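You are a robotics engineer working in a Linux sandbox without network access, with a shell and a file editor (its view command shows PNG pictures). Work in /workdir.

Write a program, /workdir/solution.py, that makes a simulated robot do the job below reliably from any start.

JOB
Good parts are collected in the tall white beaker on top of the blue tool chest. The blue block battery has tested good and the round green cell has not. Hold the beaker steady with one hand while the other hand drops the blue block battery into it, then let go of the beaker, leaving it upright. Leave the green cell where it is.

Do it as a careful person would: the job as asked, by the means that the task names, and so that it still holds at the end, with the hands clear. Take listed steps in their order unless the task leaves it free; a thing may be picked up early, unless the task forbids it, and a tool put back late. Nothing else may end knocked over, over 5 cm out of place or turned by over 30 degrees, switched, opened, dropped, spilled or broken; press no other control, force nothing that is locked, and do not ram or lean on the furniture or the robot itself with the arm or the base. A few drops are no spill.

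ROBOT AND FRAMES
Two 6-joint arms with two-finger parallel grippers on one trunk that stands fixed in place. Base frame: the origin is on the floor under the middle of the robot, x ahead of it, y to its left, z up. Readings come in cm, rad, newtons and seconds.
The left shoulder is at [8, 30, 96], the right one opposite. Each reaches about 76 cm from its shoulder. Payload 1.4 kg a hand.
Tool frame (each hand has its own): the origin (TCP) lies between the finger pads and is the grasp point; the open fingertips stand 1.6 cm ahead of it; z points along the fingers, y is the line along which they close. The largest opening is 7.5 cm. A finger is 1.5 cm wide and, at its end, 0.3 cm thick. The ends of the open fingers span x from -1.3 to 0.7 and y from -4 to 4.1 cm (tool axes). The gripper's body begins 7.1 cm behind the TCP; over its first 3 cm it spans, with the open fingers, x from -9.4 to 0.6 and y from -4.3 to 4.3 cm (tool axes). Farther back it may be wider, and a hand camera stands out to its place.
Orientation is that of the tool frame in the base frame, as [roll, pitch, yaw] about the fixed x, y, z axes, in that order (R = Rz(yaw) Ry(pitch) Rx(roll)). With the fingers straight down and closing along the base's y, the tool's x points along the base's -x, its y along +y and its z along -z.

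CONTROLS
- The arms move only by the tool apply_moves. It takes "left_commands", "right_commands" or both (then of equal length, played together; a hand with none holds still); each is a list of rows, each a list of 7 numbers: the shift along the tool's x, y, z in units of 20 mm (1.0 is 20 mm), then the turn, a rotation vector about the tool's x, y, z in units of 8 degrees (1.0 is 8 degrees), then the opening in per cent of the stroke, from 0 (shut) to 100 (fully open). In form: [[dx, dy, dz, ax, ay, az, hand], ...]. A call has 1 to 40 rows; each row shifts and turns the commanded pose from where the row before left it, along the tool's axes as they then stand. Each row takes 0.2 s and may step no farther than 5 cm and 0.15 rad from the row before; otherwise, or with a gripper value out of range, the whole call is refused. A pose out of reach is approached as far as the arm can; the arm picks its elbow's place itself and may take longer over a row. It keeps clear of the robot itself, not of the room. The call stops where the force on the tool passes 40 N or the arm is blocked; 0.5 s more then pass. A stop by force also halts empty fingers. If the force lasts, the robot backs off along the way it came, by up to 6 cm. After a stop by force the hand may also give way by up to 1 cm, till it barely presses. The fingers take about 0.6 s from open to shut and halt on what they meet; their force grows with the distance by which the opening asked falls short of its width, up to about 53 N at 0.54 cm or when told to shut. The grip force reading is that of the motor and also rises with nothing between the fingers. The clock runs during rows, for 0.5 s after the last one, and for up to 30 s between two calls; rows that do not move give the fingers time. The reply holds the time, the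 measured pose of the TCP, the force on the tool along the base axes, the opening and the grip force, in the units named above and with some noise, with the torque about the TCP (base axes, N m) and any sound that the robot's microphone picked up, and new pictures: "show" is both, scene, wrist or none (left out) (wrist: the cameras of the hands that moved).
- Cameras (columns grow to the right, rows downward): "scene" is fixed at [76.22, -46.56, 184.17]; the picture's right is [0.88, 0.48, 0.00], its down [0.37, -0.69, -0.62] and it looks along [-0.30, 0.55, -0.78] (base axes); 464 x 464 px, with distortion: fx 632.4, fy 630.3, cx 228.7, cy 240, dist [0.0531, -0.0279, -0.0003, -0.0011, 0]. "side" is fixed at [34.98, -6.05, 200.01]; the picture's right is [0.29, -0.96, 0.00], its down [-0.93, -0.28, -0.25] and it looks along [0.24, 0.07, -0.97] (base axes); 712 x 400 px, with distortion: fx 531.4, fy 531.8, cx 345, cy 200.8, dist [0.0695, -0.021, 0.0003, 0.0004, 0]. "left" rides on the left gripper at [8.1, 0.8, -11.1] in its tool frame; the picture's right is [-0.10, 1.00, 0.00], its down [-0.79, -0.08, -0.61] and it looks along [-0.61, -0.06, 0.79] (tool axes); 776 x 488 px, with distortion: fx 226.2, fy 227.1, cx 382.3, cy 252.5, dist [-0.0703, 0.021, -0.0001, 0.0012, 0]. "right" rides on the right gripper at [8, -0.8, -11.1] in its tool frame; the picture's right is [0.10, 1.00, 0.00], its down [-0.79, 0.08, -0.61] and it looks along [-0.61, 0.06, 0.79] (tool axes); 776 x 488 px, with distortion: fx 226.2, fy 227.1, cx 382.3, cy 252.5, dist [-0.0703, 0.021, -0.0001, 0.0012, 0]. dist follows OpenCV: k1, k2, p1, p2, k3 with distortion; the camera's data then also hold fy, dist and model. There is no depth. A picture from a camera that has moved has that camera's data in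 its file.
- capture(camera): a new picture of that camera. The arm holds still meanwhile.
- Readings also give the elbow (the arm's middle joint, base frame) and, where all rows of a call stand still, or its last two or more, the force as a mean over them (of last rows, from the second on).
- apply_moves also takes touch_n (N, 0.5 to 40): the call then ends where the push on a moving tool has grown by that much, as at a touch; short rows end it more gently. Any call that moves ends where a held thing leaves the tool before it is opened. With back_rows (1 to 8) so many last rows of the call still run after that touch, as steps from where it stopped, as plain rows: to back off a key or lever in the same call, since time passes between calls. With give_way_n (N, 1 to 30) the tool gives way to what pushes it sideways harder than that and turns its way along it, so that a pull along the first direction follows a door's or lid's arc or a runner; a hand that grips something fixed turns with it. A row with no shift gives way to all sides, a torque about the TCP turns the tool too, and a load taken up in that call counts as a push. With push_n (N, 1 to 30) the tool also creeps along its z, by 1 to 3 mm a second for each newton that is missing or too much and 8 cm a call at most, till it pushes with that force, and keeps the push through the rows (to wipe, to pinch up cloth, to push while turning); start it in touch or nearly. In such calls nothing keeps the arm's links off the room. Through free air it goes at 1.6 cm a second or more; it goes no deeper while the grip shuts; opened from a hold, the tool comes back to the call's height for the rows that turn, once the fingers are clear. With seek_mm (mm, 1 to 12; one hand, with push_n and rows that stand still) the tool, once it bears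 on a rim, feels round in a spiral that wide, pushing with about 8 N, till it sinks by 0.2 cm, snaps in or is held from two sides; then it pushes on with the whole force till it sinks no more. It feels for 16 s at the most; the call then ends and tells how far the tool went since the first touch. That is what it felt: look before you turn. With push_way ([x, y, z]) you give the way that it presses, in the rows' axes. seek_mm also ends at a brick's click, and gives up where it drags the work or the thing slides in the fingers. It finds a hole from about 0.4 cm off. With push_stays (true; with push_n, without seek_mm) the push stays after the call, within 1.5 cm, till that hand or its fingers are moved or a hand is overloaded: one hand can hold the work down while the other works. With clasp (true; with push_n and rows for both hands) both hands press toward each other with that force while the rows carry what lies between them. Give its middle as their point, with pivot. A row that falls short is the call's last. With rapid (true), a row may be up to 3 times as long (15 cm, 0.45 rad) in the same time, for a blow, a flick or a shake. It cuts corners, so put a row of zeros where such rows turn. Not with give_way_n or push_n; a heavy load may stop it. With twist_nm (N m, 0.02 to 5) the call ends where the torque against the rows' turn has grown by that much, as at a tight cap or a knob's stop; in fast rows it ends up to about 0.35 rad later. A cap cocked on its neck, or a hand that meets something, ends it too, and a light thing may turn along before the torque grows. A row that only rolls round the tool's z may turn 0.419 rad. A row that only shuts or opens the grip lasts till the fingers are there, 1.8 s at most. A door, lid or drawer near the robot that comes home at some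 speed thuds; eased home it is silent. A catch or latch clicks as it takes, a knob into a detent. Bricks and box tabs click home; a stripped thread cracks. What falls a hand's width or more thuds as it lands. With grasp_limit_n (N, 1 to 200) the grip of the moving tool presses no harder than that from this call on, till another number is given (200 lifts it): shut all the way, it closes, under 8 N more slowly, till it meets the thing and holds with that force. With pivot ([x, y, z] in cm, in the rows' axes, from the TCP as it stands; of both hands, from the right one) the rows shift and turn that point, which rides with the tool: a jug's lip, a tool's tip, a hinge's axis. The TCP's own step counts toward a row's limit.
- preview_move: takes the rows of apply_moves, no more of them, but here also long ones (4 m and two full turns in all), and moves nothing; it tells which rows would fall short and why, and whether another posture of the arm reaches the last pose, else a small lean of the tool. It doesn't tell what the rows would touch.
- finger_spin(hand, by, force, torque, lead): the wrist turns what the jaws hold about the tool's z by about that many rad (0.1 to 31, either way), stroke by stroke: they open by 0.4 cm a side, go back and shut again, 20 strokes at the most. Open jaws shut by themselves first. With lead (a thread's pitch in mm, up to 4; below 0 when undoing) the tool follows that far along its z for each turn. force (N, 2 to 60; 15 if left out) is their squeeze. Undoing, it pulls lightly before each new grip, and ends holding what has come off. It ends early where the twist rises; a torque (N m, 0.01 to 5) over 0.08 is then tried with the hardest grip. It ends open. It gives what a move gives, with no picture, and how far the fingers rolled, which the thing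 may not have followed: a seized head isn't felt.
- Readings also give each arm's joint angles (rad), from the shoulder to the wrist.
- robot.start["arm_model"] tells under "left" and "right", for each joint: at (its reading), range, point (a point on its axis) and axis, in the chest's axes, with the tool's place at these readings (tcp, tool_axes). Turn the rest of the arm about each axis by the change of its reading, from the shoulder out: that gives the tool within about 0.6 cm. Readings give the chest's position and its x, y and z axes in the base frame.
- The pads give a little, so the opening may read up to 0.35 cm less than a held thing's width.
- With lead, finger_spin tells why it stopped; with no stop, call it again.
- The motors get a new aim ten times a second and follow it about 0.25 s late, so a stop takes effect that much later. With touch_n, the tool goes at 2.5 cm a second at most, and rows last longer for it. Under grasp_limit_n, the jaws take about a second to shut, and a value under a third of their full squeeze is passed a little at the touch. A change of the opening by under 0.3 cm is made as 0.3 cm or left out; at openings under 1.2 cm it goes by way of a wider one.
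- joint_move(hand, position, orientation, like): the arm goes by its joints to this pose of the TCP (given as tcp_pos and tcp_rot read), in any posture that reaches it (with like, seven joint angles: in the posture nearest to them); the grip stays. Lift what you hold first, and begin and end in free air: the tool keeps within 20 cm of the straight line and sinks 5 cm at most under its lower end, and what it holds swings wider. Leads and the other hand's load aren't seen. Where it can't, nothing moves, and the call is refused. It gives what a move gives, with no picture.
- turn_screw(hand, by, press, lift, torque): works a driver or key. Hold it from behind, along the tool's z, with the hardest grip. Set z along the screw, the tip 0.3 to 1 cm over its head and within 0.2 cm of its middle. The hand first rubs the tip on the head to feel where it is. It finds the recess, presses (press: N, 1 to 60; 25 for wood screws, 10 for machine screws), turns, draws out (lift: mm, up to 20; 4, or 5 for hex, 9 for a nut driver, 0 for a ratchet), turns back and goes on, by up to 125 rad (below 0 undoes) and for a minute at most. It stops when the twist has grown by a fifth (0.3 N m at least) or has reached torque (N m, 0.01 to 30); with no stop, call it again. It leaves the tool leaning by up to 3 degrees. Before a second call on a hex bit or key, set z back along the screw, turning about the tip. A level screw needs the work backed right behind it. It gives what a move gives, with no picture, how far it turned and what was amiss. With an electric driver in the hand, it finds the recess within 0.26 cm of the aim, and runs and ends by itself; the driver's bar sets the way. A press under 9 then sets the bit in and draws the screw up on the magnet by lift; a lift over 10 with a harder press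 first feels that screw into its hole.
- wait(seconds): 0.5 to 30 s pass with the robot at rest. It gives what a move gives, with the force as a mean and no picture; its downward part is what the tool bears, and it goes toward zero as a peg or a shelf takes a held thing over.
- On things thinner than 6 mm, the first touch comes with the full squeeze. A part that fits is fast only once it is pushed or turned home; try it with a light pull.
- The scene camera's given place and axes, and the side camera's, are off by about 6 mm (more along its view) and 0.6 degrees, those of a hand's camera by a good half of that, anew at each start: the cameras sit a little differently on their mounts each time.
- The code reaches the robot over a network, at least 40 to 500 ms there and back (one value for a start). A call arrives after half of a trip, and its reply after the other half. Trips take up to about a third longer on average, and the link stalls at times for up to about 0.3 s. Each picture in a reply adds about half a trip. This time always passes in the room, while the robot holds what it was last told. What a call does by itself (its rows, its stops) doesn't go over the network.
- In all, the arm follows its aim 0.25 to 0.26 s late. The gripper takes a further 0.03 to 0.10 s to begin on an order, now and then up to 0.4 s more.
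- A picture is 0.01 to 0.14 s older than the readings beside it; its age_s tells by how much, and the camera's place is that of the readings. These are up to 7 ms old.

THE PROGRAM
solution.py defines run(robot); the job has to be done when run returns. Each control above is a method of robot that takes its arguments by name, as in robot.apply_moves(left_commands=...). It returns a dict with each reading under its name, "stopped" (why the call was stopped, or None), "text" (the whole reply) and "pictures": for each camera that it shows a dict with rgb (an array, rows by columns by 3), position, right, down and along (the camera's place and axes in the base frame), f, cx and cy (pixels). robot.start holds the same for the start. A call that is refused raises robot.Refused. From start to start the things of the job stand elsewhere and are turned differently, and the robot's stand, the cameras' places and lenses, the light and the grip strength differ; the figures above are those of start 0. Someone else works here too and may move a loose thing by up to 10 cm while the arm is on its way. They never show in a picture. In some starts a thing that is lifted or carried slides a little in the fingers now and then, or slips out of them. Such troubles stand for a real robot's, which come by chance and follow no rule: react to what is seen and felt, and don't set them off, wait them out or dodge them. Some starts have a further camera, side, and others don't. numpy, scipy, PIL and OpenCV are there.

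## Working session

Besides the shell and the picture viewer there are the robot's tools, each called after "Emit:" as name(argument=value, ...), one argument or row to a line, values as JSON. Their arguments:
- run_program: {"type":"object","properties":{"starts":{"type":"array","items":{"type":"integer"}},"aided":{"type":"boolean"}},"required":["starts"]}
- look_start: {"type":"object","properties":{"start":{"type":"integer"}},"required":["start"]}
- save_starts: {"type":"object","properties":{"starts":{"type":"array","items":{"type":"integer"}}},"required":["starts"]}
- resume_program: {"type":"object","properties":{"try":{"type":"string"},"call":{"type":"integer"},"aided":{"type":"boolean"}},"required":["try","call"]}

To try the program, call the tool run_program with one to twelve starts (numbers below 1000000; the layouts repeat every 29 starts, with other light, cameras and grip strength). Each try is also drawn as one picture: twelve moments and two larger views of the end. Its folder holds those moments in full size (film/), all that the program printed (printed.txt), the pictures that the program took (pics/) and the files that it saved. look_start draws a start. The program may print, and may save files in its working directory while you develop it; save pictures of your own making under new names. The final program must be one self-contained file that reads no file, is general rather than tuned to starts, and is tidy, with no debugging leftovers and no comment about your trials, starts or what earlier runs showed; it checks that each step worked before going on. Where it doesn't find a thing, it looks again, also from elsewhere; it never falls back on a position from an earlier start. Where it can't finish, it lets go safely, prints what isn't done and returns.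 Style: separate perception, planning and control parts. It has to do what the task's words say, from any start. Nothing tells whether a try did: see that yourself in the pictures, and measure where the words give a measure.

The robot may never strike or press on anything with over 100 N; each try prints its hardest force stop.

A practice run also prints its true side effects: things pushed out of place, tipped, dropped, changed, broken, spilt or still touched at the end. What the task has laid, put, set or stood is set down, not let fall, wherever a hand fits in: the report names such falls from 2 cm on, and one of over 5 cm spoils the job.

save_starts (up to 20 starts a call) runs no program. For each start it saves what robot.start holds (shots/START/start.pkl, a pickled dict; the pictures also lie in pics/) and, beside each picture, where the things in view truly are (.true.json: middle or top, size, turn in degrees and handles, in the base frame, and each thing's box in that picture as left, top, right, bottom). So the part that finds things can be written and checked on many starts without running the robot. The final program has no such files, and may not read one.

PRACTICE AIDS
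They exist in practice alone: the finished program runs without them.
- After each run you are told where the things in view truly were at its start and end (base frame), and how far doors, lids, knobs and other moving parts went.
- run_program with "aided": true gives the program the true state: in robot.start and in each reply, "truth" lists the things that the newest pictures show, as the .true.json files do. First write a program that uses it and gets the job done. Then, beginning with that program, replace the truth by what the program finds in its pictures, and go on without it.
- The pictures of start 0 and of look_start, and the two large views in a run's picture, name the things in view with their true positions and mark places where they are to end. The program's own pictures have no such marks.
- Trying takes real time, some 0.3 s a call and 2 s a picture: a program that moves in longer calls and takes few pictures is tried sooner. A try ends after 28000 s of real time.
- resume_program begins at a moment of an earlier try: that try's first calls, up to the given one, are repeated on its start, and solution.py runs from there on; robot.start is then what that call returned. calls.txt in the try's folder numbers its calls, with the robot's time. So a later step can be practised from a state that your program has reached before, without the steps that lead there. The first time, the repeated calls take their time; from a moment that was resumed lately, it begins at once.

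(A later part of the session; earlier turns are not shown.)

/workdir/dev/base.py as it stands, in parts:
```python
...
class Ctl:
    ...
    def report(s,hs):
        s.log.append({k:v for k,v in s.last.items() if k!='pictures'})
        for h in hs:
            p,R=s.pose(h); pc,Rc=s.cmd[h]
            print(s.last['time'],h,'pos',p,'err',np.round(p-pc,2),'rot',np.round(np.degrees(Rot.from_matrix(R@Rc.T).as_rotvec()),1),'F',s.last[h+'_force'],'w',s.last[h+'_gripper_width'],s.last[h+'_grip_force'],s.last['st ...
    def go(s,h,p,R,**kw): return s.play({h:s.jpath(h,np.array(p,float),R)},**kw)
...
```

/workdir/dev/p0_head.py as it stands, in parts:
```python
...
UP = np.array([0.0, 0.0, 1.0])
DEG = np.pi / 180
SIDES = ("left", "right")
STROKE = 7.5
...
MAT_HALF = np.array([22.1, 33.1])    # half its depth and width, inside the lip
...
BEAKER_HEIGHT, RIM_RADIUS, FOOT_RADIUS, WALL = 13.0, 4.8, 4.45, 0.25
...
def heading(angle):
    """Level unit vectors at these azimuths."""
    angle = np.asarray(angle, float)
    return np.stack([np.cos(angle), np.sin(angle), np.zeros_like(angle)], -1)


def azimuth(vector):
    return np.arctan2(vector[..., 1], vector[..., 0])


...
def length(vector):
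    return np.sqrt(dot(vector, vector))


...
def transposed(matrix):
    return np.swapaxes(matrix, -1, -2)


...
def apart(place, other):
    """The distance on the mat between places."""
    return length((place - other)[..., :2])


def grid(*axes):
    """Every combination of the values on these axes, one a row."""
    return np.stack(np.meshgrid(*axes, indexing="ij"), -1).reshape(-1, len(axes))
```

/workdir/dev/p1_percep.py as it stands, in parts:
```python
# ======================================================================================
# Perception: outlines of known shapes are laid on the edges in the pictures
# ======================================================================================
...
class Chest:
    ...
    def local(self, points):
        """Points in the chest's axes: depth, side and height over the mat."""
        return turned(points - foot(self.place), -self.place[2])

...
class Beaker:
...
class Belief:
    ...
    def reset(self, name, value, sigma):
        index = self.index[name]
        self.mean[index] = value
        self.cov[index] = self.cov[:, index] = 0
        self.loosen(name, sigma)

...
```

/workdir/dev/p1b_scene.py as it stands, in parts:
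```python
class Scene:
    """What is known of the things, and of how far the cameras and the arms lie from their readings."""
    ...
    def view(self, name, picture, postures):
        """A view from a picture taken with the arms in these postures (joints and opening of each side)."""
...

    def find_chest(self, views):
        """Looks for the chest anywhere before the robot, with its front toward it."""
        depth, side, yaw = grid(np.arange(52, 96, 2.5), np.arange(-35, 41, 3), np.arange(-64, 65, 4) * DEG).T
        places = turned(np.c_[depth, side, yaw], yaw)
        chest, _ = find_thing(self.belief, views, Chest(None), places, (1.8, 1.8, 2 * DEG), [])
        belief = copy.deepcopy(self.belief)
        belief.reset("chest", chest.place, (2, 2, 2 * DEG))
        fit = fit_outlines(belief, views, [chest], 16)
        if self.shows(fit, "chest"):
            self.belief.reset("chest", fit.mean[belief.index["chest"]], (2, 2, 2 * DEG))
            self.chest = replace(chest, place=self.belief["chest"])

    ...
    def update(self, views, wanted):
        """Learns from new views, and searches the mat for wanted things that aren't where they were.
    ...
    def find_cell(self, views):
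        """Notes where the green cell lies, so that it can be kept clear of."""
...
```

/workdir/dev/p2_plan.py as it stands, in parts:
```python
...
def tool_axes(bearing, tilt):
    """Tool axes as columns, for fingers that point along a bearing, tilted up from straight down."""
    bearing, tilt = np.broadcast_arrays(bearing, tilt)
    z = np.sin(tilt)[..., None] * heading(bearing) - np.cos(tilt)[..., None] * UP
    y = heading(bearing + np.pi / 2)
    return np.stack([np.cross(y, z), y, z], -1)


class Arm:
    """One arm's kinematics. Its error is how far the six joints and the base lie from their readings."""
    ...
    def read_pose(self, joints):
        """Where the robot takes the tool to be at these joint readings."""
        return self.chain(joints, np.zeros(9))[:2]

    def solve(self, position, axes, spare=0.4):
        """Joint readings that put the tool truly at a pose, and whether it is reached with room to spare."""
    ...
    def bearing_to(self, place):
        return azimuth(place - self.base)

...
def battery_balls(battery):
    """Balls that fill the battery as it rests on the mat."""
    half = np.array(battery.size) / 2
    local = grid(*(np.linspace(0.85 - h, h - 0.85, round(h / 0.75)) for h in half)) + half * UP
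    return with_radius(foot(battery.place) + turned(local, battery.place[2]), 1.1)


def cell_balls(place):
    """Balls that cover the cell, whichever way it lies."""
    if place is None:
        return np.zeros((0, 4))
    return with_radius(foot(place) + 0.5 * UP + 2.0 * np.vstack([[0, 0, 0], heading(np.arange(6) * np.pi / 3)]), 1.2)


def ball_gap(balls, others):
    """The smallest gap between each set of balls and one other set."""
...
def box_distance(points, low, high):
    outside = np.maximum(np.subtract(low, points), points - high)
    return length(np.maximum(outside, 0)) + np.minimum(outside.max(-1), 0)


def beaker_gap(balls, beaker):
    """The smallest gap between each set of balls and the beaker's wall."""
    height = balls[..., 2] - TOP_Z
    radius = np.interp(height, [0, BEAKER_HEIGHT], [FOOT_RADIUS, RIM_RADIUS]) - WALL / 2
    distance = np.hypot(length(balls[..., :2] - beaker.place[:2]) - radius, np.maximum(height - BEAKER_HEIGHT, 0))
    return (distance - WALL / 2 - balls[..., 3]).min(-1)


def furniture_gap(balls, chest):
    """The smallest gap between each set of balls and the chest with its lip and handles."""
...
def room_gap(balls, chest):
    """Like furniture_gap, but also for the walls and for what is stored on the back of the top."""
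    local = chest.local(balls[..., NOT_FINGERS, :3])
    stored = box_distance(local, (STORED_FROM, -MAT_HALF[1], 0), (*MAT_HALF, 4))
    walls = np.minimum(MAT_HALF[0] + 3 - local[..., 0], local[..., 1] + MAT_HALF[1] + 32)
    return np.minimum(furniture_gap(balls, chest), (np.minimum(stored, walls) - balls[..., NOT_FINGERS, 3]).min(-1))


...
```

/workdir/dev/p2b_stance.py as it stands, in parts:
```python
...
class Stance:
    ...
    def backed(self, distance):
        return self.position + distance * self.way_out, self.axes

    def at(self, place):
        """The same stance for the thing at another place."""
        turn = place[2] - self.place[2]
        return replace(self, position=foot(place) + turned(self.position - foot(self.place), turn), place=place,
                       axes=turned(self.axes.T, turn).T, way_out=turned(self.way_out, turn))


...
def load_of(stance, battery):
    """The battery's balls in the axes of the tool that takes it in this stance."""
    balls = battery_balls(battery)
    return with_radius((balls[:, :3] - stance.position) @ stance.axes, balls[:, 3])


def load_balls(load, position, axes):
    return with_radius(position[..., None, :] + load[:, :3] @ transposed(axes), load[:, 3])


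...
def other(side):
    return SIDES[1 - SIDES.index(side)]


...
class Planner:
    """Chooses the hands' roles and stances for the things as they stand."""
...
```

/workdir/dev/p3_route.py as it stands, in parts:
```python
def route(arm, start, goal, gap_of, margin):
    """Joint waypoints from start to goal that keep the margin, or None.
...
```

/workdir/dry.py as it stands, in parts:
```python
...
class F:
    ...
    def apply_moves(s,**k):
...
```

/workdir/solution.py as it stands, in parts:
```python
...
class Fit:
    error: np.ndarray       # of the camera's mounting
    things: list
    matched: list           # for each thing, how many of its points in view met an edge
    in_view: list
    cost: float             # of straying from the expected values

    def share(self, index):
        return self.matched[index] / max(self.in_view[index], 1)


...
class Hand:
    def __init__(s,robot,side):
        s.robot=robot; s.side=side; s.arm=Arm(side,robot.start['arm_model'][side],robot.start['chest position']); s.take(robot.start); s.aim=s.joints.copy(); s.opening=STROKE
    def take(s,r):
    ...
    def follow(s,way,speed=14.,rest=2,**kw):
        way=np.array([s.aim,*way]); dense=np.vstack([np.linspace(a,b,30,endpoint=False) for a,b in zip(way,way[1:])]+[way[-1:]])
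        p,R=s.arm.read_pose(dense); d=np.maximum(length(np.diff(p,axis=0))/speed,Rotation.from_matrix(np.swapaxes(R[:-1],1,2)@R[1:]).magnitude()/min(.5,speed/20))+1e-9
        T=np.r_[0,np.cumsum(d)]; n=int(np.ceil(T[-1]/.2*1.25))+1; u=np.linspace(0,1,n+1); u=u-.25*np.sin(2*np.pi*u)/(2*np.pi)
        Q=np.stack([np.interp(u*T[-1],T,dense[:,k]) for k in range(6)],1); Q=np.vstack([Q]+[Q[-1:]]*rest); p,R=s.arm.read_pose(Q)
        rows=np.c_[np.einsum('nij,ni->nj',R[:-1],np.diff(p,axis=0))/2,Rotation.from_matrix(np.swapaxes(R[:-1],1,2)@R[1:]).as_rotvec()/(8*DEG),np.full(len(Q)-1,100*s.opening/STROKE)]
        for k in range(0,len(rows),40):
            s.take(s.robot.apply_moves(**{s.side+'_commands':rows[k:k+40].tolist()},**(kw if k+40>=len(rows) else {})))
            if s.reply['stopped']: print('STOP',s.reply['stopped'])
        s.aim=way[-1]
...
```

```bash
cd /workdir && cat > dev/p4_control.py <<'EOF'
# ======================================================================================
# Control
# ======================================================================================

class Setback(Exception):
    """A step didn't work; the job goes on from a fresh look."""


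class Hand:
    """Drives one arm along paths given as joint readings."""
    ROW_TIME, ROW_SHIFT, ROW_TURN = 0.2, 2.0, 8 * DEG

    def __init__(self, robot, side):
        self.robot, self.side = robot, side
        self.arm = Arm(side, robot.start["arm_model"][side], robot.start["chest position"])
        self.note(robot.start)
        self.aim, self.opening = self.joints, STROKE

    def note(self, reply):
        self.reply = reply
        self.joints = np.delete(reply[f"{self.side}_joint angles"], 2)
        self.width = reply[f"{self.side}_gripper_width"]

    def pose(self):
        return self.arm.pose(self.joints)

    def balls(self):
        return self.arm.balls(self.joints, self.width)

    def send(self, steps, **options):
        """Plays steps (shift and turn, in tool axes) with the present opening."""
        rows = np.c_[steps[:, :3] / self.ROW_SHIFT, steps[:, 3:] / self.ROW_TURN,
                     np.full(len(steps), np.clip(100 * self.opening / STROKE, 0, 100))]
        for part in np.array_split(rows, -(-len(rows) // 40)):
            try:
                self.note(self.robot.apply_moves(**{f"{self.side}_commands": part.tolist()}, **options))
            except self.robot.Refused as refusal:
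                self.aim = self.joints
                raise Setback(f"the {self.side} hand's move was refused: {refusal}")
            if self.reply["stopped"]:
                self.aim = self.joints
                raise Setback(f"the {self.side} hand stopped: {self.reply['stopped']}")

    def follow(self, waypoints, speed):
        """Moves through joint waypoints at about this speed (cm/s), easing in and out."""
        corners = np.array([self.aim, *waypoints])
        path = np.vstack([np.linspace(a, b, 30, endpoint=False) for a, b in zip(corners, corners[1:])] + [corners[-1]])
        steps = self.steps_along(path)
        times = np.r_[0, np.cumsum(np.maximum(length(steps[:, :3]), 30 * length(steps[:, 3:])) / speed + 1e-9)]
        share = np.linspace(0, 1, int(1.3 * times[-1] / self.ROW_TIME) + 3)
        share -= 0.3 * np.sin(2 * np.pi * share) / (2 * np.pi)
        rows = np.stack([np.interp(np.r_[share, 1, 1] * times[-1], times, joint) for joint in path.T], 1)
        self.send(self.steps_along(rows))
        self.aim = corners[-1]

    def steps_along(self, path):
        positions, axes = self.arm.read_pose(path)
        return np.c_[np.einsum("nij,ni->nj", axes[:-1], np.diff(positions, axis=0)),
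                     Rotation.from_matrix(transposed(axes[:-1]) @ axes[1:]).as_rotvec()]

    def glide(self, position, axes, tolerance, speed=5.0):
        """A short straight move that makes up for the joints' sag and friction."""
        for attempt in range(4):
            here, _ = self.pose()
            if attempt and length(position - here) < tolerance:
                break
            aimed, aimed_axes = self.arm.pose(self.aim)
            lead = aimed - here
            goal = position + lead * min(1, 1.5 / (length(lead) + 1e-9))
            turn = Rotation.from_matrix(aimed_axes.T @ axes).as_rotvec()
            share = np.linspace(0, 1, 5)[1:, None]
            self.follow(self.arm.solve(aimed + share * (goal - aimed),
                                       aimed_axes @ Rotation.from_rotvec(share * turn).as_matrix())[0], speed)
            debug('glide', self.side, attempt, 'err', self.pose()[0] - position, 'lead', self.arm.pose(self.aim)[0] - self.pose()[0], (self.aim - self.joints) / DEG, self.reply[self.side + '_force'])
        return length(position - self.pose()[0])

    def set_opening(self, opening):
        self.opening = opening
        self.send(np.zeros((4, 6)))

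    def grip(self, force):
        self.opening = 0.0
        self.send(np.zeros((5, 6)), grasp_limit_n=force)
        return self.width


class Job:
    """The steps of the job, each checked before the next."""
    ROUNDS = 10
    RIM_FORCE, BATTERY_FORCE = 15.0, 35.0

    def __init__(self, robot):
        self.robot = robot
        self.hands = {side: Hand(robot, side) for side in SIDES}
        self.scene = Scene({side: hand.arm for side, hand in self.hands.items()})
        self.fixed_cameras = [name for name in ("scene", "side") if name in robot.start["pictures"]]
        self.holder = self.pinch = None          # the hand on the beaker, and its stance
        self.carrier = self.pick = None          # the hand with the battery, and the stance it took it in
        self.load = None
        self.shifted = np.zeros(3)               # how far the robot itself has moved the beaker
        self.dropped = False

    # ---- looking

    def views(self, names, pictures=None):
        postures = {side: (hand.joints, hand.width) for side, hand in self.hands.items()}
        return [self.scene.view(name, (pictures or self.robot.capture(camera=name)["pictures"])[name], postures)
                for name in names]

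    def look(self, hand, name):
        """Sights a thing with a hand's camera, and with the fixed ones too if it isn't where it was."""
        views = self.views([hand.side])
        if name not in self.scene.update(views, ()):
            if name not in self.scene.update(views + self.views(self.fixed_cameras), (name,)):
                raise Setback(f"the {name} isn't to be seen")
        debug_look(self, hand, name)
        return getattr(self.scene, name)

    def find_chest(self):
        """Finds the chest, if need be after drawing the hands back and up to see better."""
        views = self.views(self.fixed_cameras, self.robot.start["pictures"])
        self.scene.find_chest(views)
        for swing in (0.0, 0.4, -0.4):
            if self.scene.chest:
                self.scene.update(views, ("beaker",))
                return
            for hand in self.hands.values():
                hand.follow(blind_rise(hand.arm, hand.aim, swing), 10)
            views = self.views([*self.fixed_cameras, *SIDES])
            self.scene.find_chest(views)
        raise Setback("the tool chest isn't to be seen")

    def survey(self, wanted, lookouts=3):
        """Looks over the mat with every camera, from other places too while a wanted thing is missing."""
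        free = [hand for hand in self.hands.values() if hand not in (self.holder, self.carrier)]
        for number in range(lookouts):
            for hand in free:
                self.withdraw(hand, number)
            views = self.views([*self.fixed_cameras, *(hand.side for hand in free)])
            seen = self.scene.update(views, wanted)
            self.scene.find_cell(views)
            debug_look(self, None, seen)
            if seen.issuperset(wanted):
                break
        return seen

    # ---- moving

    def obstacles(self, hand):
        balls = [self.hands[other(hand.side)].balls(), cell_balls(self.scene.cell)]
        if self.scene.battery and not self.carrier:
            balls.append(battery_balls(self.scene.battery))
        return np.vstack(balls)

    def travel(self, hand, position, axes, via=None):
        """Takes a hand to a pose by a route that keeps clear of everything."""
        gap_of = gap_function(hand.arm, self.scene, self.obstacles(hand), max(hand.opening, hand.width),
                              self.load if hand is self.carrier else None)
        goal = hand.arm.solve(position, axes)[0]
        for margin in (4.0, 2.5, 1.5):
            waypoints = route(hand.arm, hand.aim, goal, gap_of, margin)
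            if waypoints:
                debug('route', hand.side, len(waypoints), margin)
                return hand.follow(waypoints, 9 if hand is self.carrier else 14)
        raise Setback(f"the {hand.side} hand has no free route")

    def withdraw(self, hand, number=0):
        """Takes an empty hand back to where it is out of the way and overlooks the mat."""
        position, axes = lookout(hand.arm, self.scene, number)
        if length(position - hand.pose()[0]) > 3:
            self.travel(hand, position, axes)
        if hand.opening < STROKE:
            hand.set_opening(STROKE)

    def approach(self, hand, name, stance, choose, distance):
        """Brings a hand to this distance before a stance, sighting the thing on the way.

        choose() gives a new stance where the thing turns out to stand elsewhere.
        """
        near = False
        for _ in range(7):
            if not stance:
                break
            if hand is not self.carrier:
                hand.opening = stance.opening
            position, axes = stance.backed(distance)
            if not near:
                position = position + stand_off(self.scene, self.obstacles(hand), hand.arm, position, axes, hand.opening, self.load if hand is self.carrier else None)
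            self.travel(hand, position, axes)
            before = getattr(self.scene, name)
            thing = self.look(hand, name)
            if has_moved(before, thing, stance):
                stance, near = choose(), False
            elif near:
                return stance.at(thing.place)
            else:
                stance, near = stance.at(thing.place), True
        raise Setback(f"the {hand.side} hand can't get at the {name}")

    # ---- the steps

    def take_beaker(self, hand, pinch):
        """Pinches the beaker's wall at the rim."""
        pinch = self.approach(hand, "beaker", pinch, lambda: None, 4.0)
        hand.glide(*pinch.backed(2.6), 0.3)
        beaker = self.look(hand, "beaker")
        if apart(beaker.place, pinch.place) > 1:
            raise Setback("the beaker has moved")
        pinch = pinch.at(beaker.place)
        self.holder, self.pinch = hand, pinch
        hand.glide(*pinch.backed(0), 0.2, speed=3)
        self.look(hand, "beaker")
        width = hand.grip(self.RIM_FORCE)
        debug('pinch width', width, hand.reply[hand.side + '_grip_force'], 'expected', pinch.opening - 1.9)
        if not 0.12 < width < pinch.opening - 1.0:
            raise Setback("the fingers missed the beaker's wall")
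        self.look(hand, "beaker")

    def carry_beaker(self, shift):
        """Moves the held beaker over the mat, lifted just clear of it."""
        hand, start = self.holder, self.scene.beaker.place
        position, axes = hand.pose()
        hand.glide(position + 0.8 * UP, axes, 0.4, speed=3)
        hand.glide(position + 0.8 * UP + shift, axes, 0.4, speed=3)
        hand.glide(position + shift, axes, 0.2, speed=3)
        self.scene.expect(Beaker(start + shift))
        self.shifted += (self.look(hand, "beaker").place - start) * [1, 1, 0]

    def release_beaker(self):
        hand, pinch = self.holder, self.pinch
        hand.set_opening(pinch.opening)
        position, axes = hand.pose()
        hand.glide(position + 4 * pinch.way_out, axes, 1.0, speed=3)
        self.holder = self.pinch = None

    def take_battery(self, hand, pick):
        """Takes the battery and lifts it clear of the mat."""
        def choose():
            return Planner(self.scene).pick(hand.side, self.hands[other(hand.side)].balls())

        pick = self.approach(hand, "battery", pick or choose(), choose, 5.0)
        hand.glide(*pick.backed(0), 0.3)
        width = hand.grip(self.BATTERY_FORCE)
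        debug('battery width', width)
        if not 1.2 < width < 4.8:
            hand.set_opening(pick.opening)
            hand.glide(*pick.backed(5), 1.0)
            raise Setback("the fingers missed the battery")
        position, axes = hand.pose()
        self.carrier, self.pick = hand, replace(pick, position=position, axes=axes)
        self.load = load_of(self.pick, self.scene.battery)
        hand.glide(position + 2.0 * UP + 1.5 * pick.way_out, axes, 1.0)
        self.check_load()

    def check_load(self):
        if self.carrier.width < 1.2:
            raise Setback("the battery slipped out of the fingers")

    def set_down_battery(self, place):
        """Stands the carried battery on the mat at a place."""
        hand, down = self.carrier, self.pick.at(place)
        self.travel(hand, down.position + 2.0 * UP + 1.5 * down.way_out, down.axes)
        self.scene.update(self.views([hand.side]), ())
        hand.glide(down.position, down.axes, 0.3, speed=3)
        self.check_load()
        hand.set_opening(down.opening)
        self.carrier = None
        self.scene.expect(replace(self.scene.battery, place=place))
        hand.glide(*down.backed(5), 1.0)

    def drop_battery(self):
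        """Brings the battery into the mouth of the held beaker and lets go of it."""
        hand = self.carrier

        def choose():
            return Planner(self.scene).drop(hand.side, self.load, self.holder.balls())

        drop = self.approach(hand, "beaker", choose(), choose, 5.5)
        if hand.glide(*drop.backed(0), 0.4) > 1.0:
            raise Setback("the battery isn't over the beaker's mouth")
        self.look(hand, "beaker")
        self.check_load()
        self.holder.note(hand.reply)
        if self.holder.width < 0.12:
            raise Setback("the beaker slipped out of the fingers")
        hand.set_opening(hand.width + 1.4)
        debug(hand.reply['text'])
        self.carrier, self.dropped = None, True
        hand.glide(*drop.backed(5), 1.0)

    def work(self):
        """Goes on from where the job stands; tells whether the battery is in the beaker."""
        if not self.carrier:
            seen = self.survey(("beaker", "battery"), 1 if self.dropped else 3)
            if "beaker" not in seen:
                raise Setback("the beaker isn't to be seen standing")
            if "battery" not in seen:
                if self.dropped:
                    return True
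                raise Setback("the battery isn't to be seen")
            self.dropped = False
            if self.holder and not Planner(self.scene).pick(other(self.holder.side), self.holder.balls()):
                self.release_beaker()
                return False
        if not self.holder:
            plan = Planner(self.scene).plan()
            debug(plan and (plan.holder, plan.cost, 'relay', plan.relay and plan.relay[2].place, 'shift', plan.shift and plan.shift[2].place))
            if not plan:
                raise Setback("the hands can't reach the things")
            if plan.relay:
                side, pick, down = plan.relay
                self.take_battery(self.hands[side], pick)
                self.set_down_battery(down.place)
                return False
            if plan.shift:
                side, pinch, down = plan.shift
                self.take_beaker(self.hands[side], pinch)
                self.carry_beaker(down.place - pinch.place)
                self.release_beaker()
                return False
            self.take_beaker(self.hands[plan.holder], plan.pinch)
        if not self.carrier:
            self.take_battery(self.hands[other(self.holder.side)], None)
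        self.drop_battery()
        return False

    def run(self):
        self.find_chest()
        for _ in range(self.ROUNDS):
            try:
                if self.work():
                    break
            except Setback as setback:
                print(f"Setback: {setback}.")
                break
        if self.holder:
            if length(self.shifted) > 2:
                self.carry_beaker(-self.shifted)
            self.release_beaker()
        self.survey(("beaker",), 1)


def run(robot):
    Job(robot).run()
EOF
cat >> dev/p3_route.py <<'EOF'
def gap_function(arm, scene, obstacles, opening, load):
    """A function that gives, for joint readings, the gap from the arm and its load to everything around.

    A load also has to stay over the mat, where it can be taken up again if it slips.
    """
    def gap_of(joints):
        balls = arm.balls(joints, opening)
        gaps = [room_gap(balls, scene.chest)]
        if load is not None:
            held = load_balls(load + [0, 0, 0, 0.3], *arm.pose(joints))
            inside = (MAT_HALF - np.abs(scene.chest.local(held[..., :3].mean(-2))[..., :2])).min(-1)
            gaps += [furniture_gap(held, scene.chest) + 1.5, inside + 1]
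            balls = np.concatenate([balls, held], -2)
        gaps.append(ball_gap(balls, obstacles))
        if scene.beaker:
            gaps.append(beaker_gap(balls, scene.beaker))
        else:
            above = box_distance(scene.chest.local(balls[..., :3]), (*-MAT_HALF, 0), (*MAT_HALF, BEAKER_HEIGHT))
            gaps.append((above - balls[..., 3]).min(-1))
        return np.min(gaps, axis=0)
    return gap_of


def stand_off(scene, obstacles, arm, position, axes, opening, load):
    """How to stand farther off from a pose, for a first look from there."""
    back, up = grid([0, 3, 6], [0, 2, 4, 6]).T
    shifts = up[:, None] * UP - back[:, None] * heading(azimuth(axes[:, 2]))
    joints, ok = arm.solve(position + shifts, np.broadcast_to(axes, (len(shifts), 3, 3)))
    gap = gap_function(arm, scene, obstacles, opening, load)(joints)
    return shifts[np.argmax(np.where(ok, np.minimum(gap, 5) - 0.25 * np.abs(length(shifts) - 6), -99))]


def lookout(arm, scene, number):
    """A pose near the body from which a hand's camera overlooks the mat; each number gives another."""
    swing, height, tilt = ((0.25, 24, 52), (-0.15, 28, 50), (0.55, 21, 55))[number % 3]
    target = scene.beaker.place if scene.beaker else scene.chest.place
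    bearing = arm.bearing_to(target)
    radius = np.clip(apart(target, arm.base) - 14, 28, 33)
    return (arm.base + radius * heading(bearing + arm.mirror * swing) + height * UP,
            tool_axes(bearing + 0.5 * arm.mirror * swing, tilt * DEG))


def blind_rise(arm, joints, swing):
    """Waypoints that draw a hand in toward its shoulder and raise it, for when the chest's place is unknown."""
    position, axes = arm.pose(joints)
    bearing = -arm.mirror * joints[0]
    drawn_in = arm.base + 20 * heading(bearing) + (position[2] - arm.base[2]) * UP
    raised = arm.base + 26 * heading(swing) + 24 * UP
    return [arm.solve(drawn_in, axes)[0], arm.solve(raised, tool_axes(swing, 52 * DEG))[0]]


def has_moved(before, now, stance):
    """Whether a thing stands so differently from what a stance was chosen for that it needs a new one."""
    return (apart(now.place, stance.place) > 1.2 or getattr(before, "size", 0) != getattr(now, "size", 0)
            or isinstance(now, Battery) and abs(now.place[2] - stance.place[2]) > 10 * DEG)


EOF
python3 - <<'EOF'
s=open('/workdir/dev/p1b_scene.py').read()
s=s.replace('''    def find_chest(self, views):''','''    def expect(self, thing):
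        """Notes that the robot has put a thing at a new place."""
        self.belief.reset(thing.name, thing.place, (0.7, 0.7, 8 * DEG))
        setattr(self, thing.name, thing)

    def find_chest(self, views):''')
open('/workdir/dev/p1b_scene.py','w').write(s)
EOF
cat > dev/dbg.py <<'EOF'


np.set_printoptions(precision=2,suppress=True,linewidth=220)
import time as _t
def debug(*a): print(*a)
def debug_look(job,hand,name):
    S=job.scene; r=max((h.reply for h in job.hands.values()),key=lambda r:r['time']); o=f"t={r['time']:.0f} look {hand.side if hand else 'all'} {name}: "
    for t in (S.beaker,S.battery):
        if t: o+=f"{t.name} {t.place[:2]} "+(f"{t.place[2]/DEG:.0f} {t.size[2]} " if t.name=='battery' else '')
    f=getattr(S,'lastfit',None)
    if f: o+=' '.join(f'{k[0][0]}{k[1][:3]} {f.met[k]}/{f.in_view[k]}' for k in f.met)
    if 'truth' in r:
        th=r['truth']['things'] if isinstance(r['truth'],dict) else r['truth']
        o+=' TRUE '+' '.join(f"{t['name'][-7:]} {t['centre']} y{t['yaw']:.0f} t{t['tilt']}" for t in th if t['name'] in('water beaker','block battery'))
    print(o)
_acc=Scene.accept
def _accept(s,fit,things): s.lastfit=fit; _acc(s,fit,things)
Scene.accept=_accept
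EOF
cat > build.sh <<'EOF'
cd /workdir; cat dev/p0_head.py dev/p1_percep.py dev/p1b_scene.py dev/p2_plan.py dev/p2b_stance.py dev/p3_route.py dev/p4_control.py dev/dbg.py > solution.py; python3 -m py_compile solution.py
EOF
sh build.sh; python3 -m pyflakes solution.py 2>&1 | head; wc solution.py
```

```text
python3.13: No module named pyflakes
 1514  8772 74674 solution.py
```

Emit:
run_program(
  starts=[7,21],
  aided=true,
)

```text
start 7: the program ran to its end; ended at 95 s after 48 calls; force stops 0; side effects: none; picture: runs/005_start7/film.png
truly, at the start (base frame, cm): block battery middle [58.8, -8.7, 98.4], turned -153.0 degrees; water beaker middle [52.0, 2.0, 102.5], turned 5.0 degrees; rechargeable cell middle [50.0, 21.8, 96.7], turned -90.0 degrees; top tool chest drawer middle [56.1, 15.0, 87.2], slid to 0.0 (shut 0.0, open 37.5); second tool chest drawer middle [56.1, 15.0, 77.9], slid to 0.0 (shut 0.0, open 37.5); third tool chest drawer middle [56.1, 15.0, 68.5], slid to 0.0 (shut 0.0, open 37.5); fourth tool chest drawer middle [56.1, 15.0, 59.2], slid to 0.0 (shut 0.0, open 37.5); console top shell middle [73.0, 24.8, 97.9], turned -87.0 degrees; disc drive middle [75.9, -8.0, 98.0], turned -95.0 degrees
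truly, at the end (base frame, cm): block battery middle [52.2, 2.5, 98.8], turned -117.0 degrees; water beaker middle [52.3, 1.7, 102.5], turned 8.0 degrees; rechargeable cell middle [50.0, 21.8, 96.7], turned -90.0 degrees; top tool chest drawer middle [56.1, 15.0, 87.2], slid to 0.0 (shut 0.0, open 37.5); console top shell middle [73.0, 24.8, 97.9], turned -87.0 degrees
truly, parts that move: top tool chest drawer slides from 0 (shut) to 375 (open) mm: 0 at the start, 0 to 0 on the way, 0 at the end; second tool chest drawer slides from 0 (shut) to 375 (open) mm: 0 at the start, 0 to 0 on the way, 0 at the end; third tool chest drawer slides from 0 (shut) to 375 (open) mm: 0 at the start, 0 to 0 on the way, 0 at the end; fourth tool chest drawer slides from 0 (shut) to 375 (open) mm: 0 at the start, 0 to 0 on the way, 0 at the end
 beaker [51.82  1.63] battery [58.36 -8.72] 26 4.45 rche 22/38 rbea 36/52 TRUE battery [51.1, -0.4, 114.7] y-116 t25  beaker [52.3, 1.7, 102.5] y8 t0
glide right 0 err [ 0.43  0.11 -0.6 ] lead [-0.04  0.27  0.93] [ 0.32 -0.44 -0.56 -0.5   0.24  0.21] [5.0, 1.5, 1.8]
glide right 1 err [ 0.26  0.13 -0.08] lead [-0.3   0.14  1.01] [ 0.31 -0.66 -0.79  0.48  0.21  0.22] [3.6, 0.6, 0.0]
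t=65 look right beaker: beaker [51.86  1.75] battery [58.37 -8.72] 26 4.45 rche 23/40 rbea 38/42 TRUE battery [52.2, 1.2, 109.3] y-116 t24  beaker [52.3, 1.7, 102.5] y8 t0
time: 67.0
left_tcp_pos: [54.03, 5.01, 110.54]
left_tcp_rot: [-3.124, 0.936, 2.604]
left_force: [-0.1, -0.1, 2.1]
left_mean force: [0.93, -0.23, 2.21]
left_ft_torque: [0.07, 0.16, -0.05]
left_gripper_width: 0.51
left_grip_force: 19.0
left_joint angles: [0.459, 0.463, 0.0, 0.995, 0.75, 1.491, -0.047]
left_elbow: [18.4, 23.91, 119.6]
right_tcp_pos: [51.7, 0.08, 110.61]
right_tcp_rot: [3.002, 1.126, -2.133]
right_force: [-0.3, -1.0, -2.5]
right_mean force: [-0.34, -0.65, -2.49]
right_ft_torque: [0.02, -0.03, 0.04]
right_gripper_width: 3.08
right_grip_force: 0.0
right_joint angles: [0.414, 0.463, 0.0, 1.107, 0.574, 0.906, -0.312]
right_elbow: [18.59, -24.49, 119.6]
right joints allow a turn about the tool's z of: [2.443, -1.745]
chest position: [0.01, -0.01, 96.01]
chest axes: [[1.0, 0.0, 0.0], [0.0, 1.0, 0.0], [0.0, 0.0, 1.0]]
heard: thud
glide right 0 err [-0.29  0.03  1.16] lead [ 0.15  0.07 -0.19] [-0.07  0.48 -0.32  0.01 -0.3  -0.11] [-5.5, -1.4, -3.9]
glide right 1 err [ 0.11  0.09 -0.39] lead [ 0.03 -0.03  0.2 ] [-0.1  -0.59  0.98 -1.12 -0.24 -0.12] [3.5, 1.8, 2.8]
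route right 1 4.0
t=77 look all {'beaker', 'chest'}: beaker [51.86  1.8 ] battery [58.45 -8.69] 26 4.45 sche 16/21 sbea 40/46 sche 72/76 sbea 50/50 rche 58/86 rbea 57/67 TRUE battery [52.2, 2.5, 98.8] y-117 t0  beaker [52.3, 1.7, 102.5] y8 t0
glide left 0 err [ 0.19 -0.22 -1.62] lead [-0.2   0.18  1.02] [-0.14 -1.3   0.3  -0.36 -0.19 -0.06] [0.2, 0.0, -3.5]
glide left 1 err [-0.23  0.04  1.02] lead [ 0.03  0.15 -0.01] [-0.25  0.61 -1.24  1.11 -0.32 -0.17] [-2.7, 0.9, -4.1]
glide left 2 err [ 0.07  0.01 -0.46] lead [-0.04  0.14  0.45] [-0.22 -0.49  0.01 -0.12 -0.38 -0.22] [4.3, -2.3, 4.5]
route left 1 4.0
t=95 look all {'beaker', 'chest'}: beaker [51.85  1.88] battery [58.41 -8.61] 26 4.45 sche 16/21 sbea 69/70 sche 74/77 sbea 70/70 lche 44/65 lbea 70/70 rche 57/90 rbea 60/70 TRUE battery [52.2, 2.5, 98.8] y-117 t0  beaker [52.3, 1.7, 102.5] y8 t0

start 21: the program ran to its end; ended at 119 s after 59 calls; force stops 0; side effects: none; picture: runs/005_start21/film.png
truly, at the start (base frame, cm): block battery middle [53.8, -9.0, 98.4], turned -86.0 degrees; water beaker middle [56.8, 2.4, 102.5], turned 94.0 degrees; rechargeable cell middle [55.0, 15.9, 96.7], turned -90.0 degrees; top tool chest drawer middle [61.1, 5.0, 87.2], slid to 0.0 (shut 0.0, open 37.5); second tool chest drawer middle [61.1, 5.0, 77.9], slid to 0.0 (shut 0.0, open 37.5); third tool chest drawer middle [61.1, 5.0, 68.5], slid to 0.0 (shut 0.0, open 37.5)
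truly, at the end (base frame, cm): block battery middle [57.1, 3.6, 97.3], turned -26.0 degrees; water beaker middle [57.0, 2.4, 102.5], turned 97.0 degrees; rechargeable cell middle [55.0, 15.9, 96.7], turned -90.0 degrees; top tool chest drawer middle [61.1, 5.0, 87.2], slid to 0.0 (shut 0.0, open 37.5)
truly, parts that move: top tool chest drawer slides from 0 (shut) to 375 (open) mm: 0 at the start, 0 to 0 on the way, 0 at the end; second tool chest drawer slides from 0 (shut) to 375 (open) mm: 0 at the start, 0 to 0 on the way, 0 at the end; third tool chest drawer slides from 0 (shut) to 375 (open) mm: 0 at the start, 0 to 0 on the way, 0 at the end; fourth tool chest drawer slides from 0 (shut) to 375 (open) mm: 0 at the start, 0 to 0 on the way, 0 at the end
 [-0.4, -0.6, -3.1]
route right 2 4.0
t=83 look right beaker: beaker [56.23  1.8 ] battery [54.95 -9.56] -1 1.7 rche 0/0 rbea 12/21 TRUE battery [54.1, -7.3, 116.7] y-8 t35  beaker [56.8, 2.5, 102.7] y97 t1
route right 1 4.0
t=85 look right beaker: beaker [56.27  1.93] battery [54.94 -9.55] -1 1.7 rche 0/0 rbea 14/18 TRUE battery [55.4, -1.9, 116.5] y-8 t35  beaker [56.8, 2.5, 102.7] y97 t1
glide right 0 err [ 0.03 -0.06  0.53] lead [ 0.22  0.19 -0.45] [ 0.19  0.61  0.18 -0.87  0.53 -0.07] [-0.2, -0.1, 1.9]
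glide right 1 err [ 0.06  0.06 -0.06] lead [ 0.16  0.13 -0.4 ] [ 0.15  0.43  0.36 -0.9   0.49 -0.09] [0.2, -0.1, 1.2]
t=90 look right beaker: beaker [56.4  2.2] battery [54.94 -9.55] -1 1.7 rche 0/0 rbea 26/30 TRUE battery [56.0, -0.6, 111.2] y-8 t35  beaker [56.8, 2.5, 102.7] y97 t1
time: 92.4
left_tcp_pos: [58.68, 5.42, 110.31]
left_tcp_rot: [3.02, 0.986, 2.538]
left_force: [-3.0, 1.4, -1.6]
left_mean force: [-1.96, 1.15, -2.32]
left_ft_torque: [-0.02, -0.11, -0.01]
left_gripper_width: 0.55
left_grip_force: 17.3
left_joint angles: [0.438, 0.606, 0.0, 0.822, 0.724, 1.555, -0.091]
left_elbow: [21.4, 22.8, 117.69]
right_tcp_pos: [55.98, 1.02, 112.1]
right_tcp_rot: [-0.421, 1.466, 0.95]
right_force: [-2.4, -0.6, 0.5]
right_mean force: [-2.55, -0.89, 0.48]
right_ft_torque: [-0.04, 0.07, 0.02]
right_gripper_width: 3.89
right_grip_force: 0.1
right_joint angles: [0.3, 0.585, 0.0, 1.408, -0.618, 0.508, 0.129]
right_elbow: [21.81, -25.1, 118.01]
right joints allow a turn about the tool's z of: [1.92, -2.094]
chest position: [-0.0, 0.0, 96.0]
chest axes: [[1.0, 0.0, 0.0], [0.0, 1.0, 0.0], [0.0, 0.0, 1.0]]
heard: thud
glide right 0 err [ 0.45  0.45 -1.58] lead [-0.36 -0.22  1.18] [-0.13 -1.18 -0.38  0.77 -0.13 -0.03] [0.2, 0.3, -1.7]
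glide right 1 err [-0.01  0.07  0.05] lead [-0.35 -0.29  1.13] [-0.21 -1.12 -0.49  0.98 -0.15  0.04] [0.6, 0.6, -3.4]
route right 1 4.0
t=103 look all {'chest', 'beaker'}: beaker [56.55  2.01] battery [55.   -9.51] -1 1.7 sche 42/54 sbea 29/32 sche 84/90 sbea 45/47 rche 62/83 rbea 45/67 TRUE battery [57.1, 3.6, 97.4] y-26 t89  beaker [56.9, 2.4, 102.6] y97 t1
glide left 0 err [ 0.16 -0.21 -0.21] lead [-0.18  0.13  0.78] [-0.05 -0.06 -1.59  1.2  -0.02 -0.1 ] [0.0, -0.3, -1.0]
route left 1 4.0
t=118 look all {'chest', 'beaker'}: beaker [56.68  2.09] battery [55.02 -9.47] -1 1.7 sche 40/61 sbea 7/8 sche 77/83 sbea 69/70 lche 62/80 lbea 65/70 rche 62/84 rbea 63/70 TRUE battery [57.1, 3.6, 97.3] y-26 t90  beaker [57.0, 2.4, 102.5] y97 t0
```

```bash
cd /workdir && ls && ls dev runs && wc -l dev/*.py && cat build.sh
```

```text
__pycache__
build.sh
dev
dry.py
dump.py
kin_check.py
lib.py
mont.py
old
pics
runs
shots
solution.py
start0
t1.py
t10.py
t11.py
t12.py
t13.py
t2.py
t3.py
t4.py
t5.py
t6.py
t7.py
t8.py
t9.py
util.py
v
dev:
base.py
dbg.py
e1.py
e2.py
p0_head.py
p1_percep.py
p1b_scene.py
p2_plan.py
p2b_stance.py
p3_route.py
p4_control.py

runs:
003_start0
004_start0
004_start1
004_start14
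004_start16
004_start20
004_start22
004_start7
005_start21
005_start7
   69 dev/base.py
   18 dev/dbg.py
   21 dev/e1.py
   53 dev/e2.py
   70 dev/p0_head.py
  400 dev/p1_percep.py
  140 dev/p1b_scene.py
  176 dev/p2_plan.py
  265 dev/p2b_stance.py
  101 dev/p3_route.py
  344 dev/p4_control.py
 1657 total
cd /workdir; cat dev/p0_head.py dev/p1_percep.py dev/p1b_scene.py dev/p2_plan.py dev/p2b_stance.py dev/p3_route.py dev/p4_control.py dev/dbg.py > solution.py; python3 -m py_compile solution.py
```

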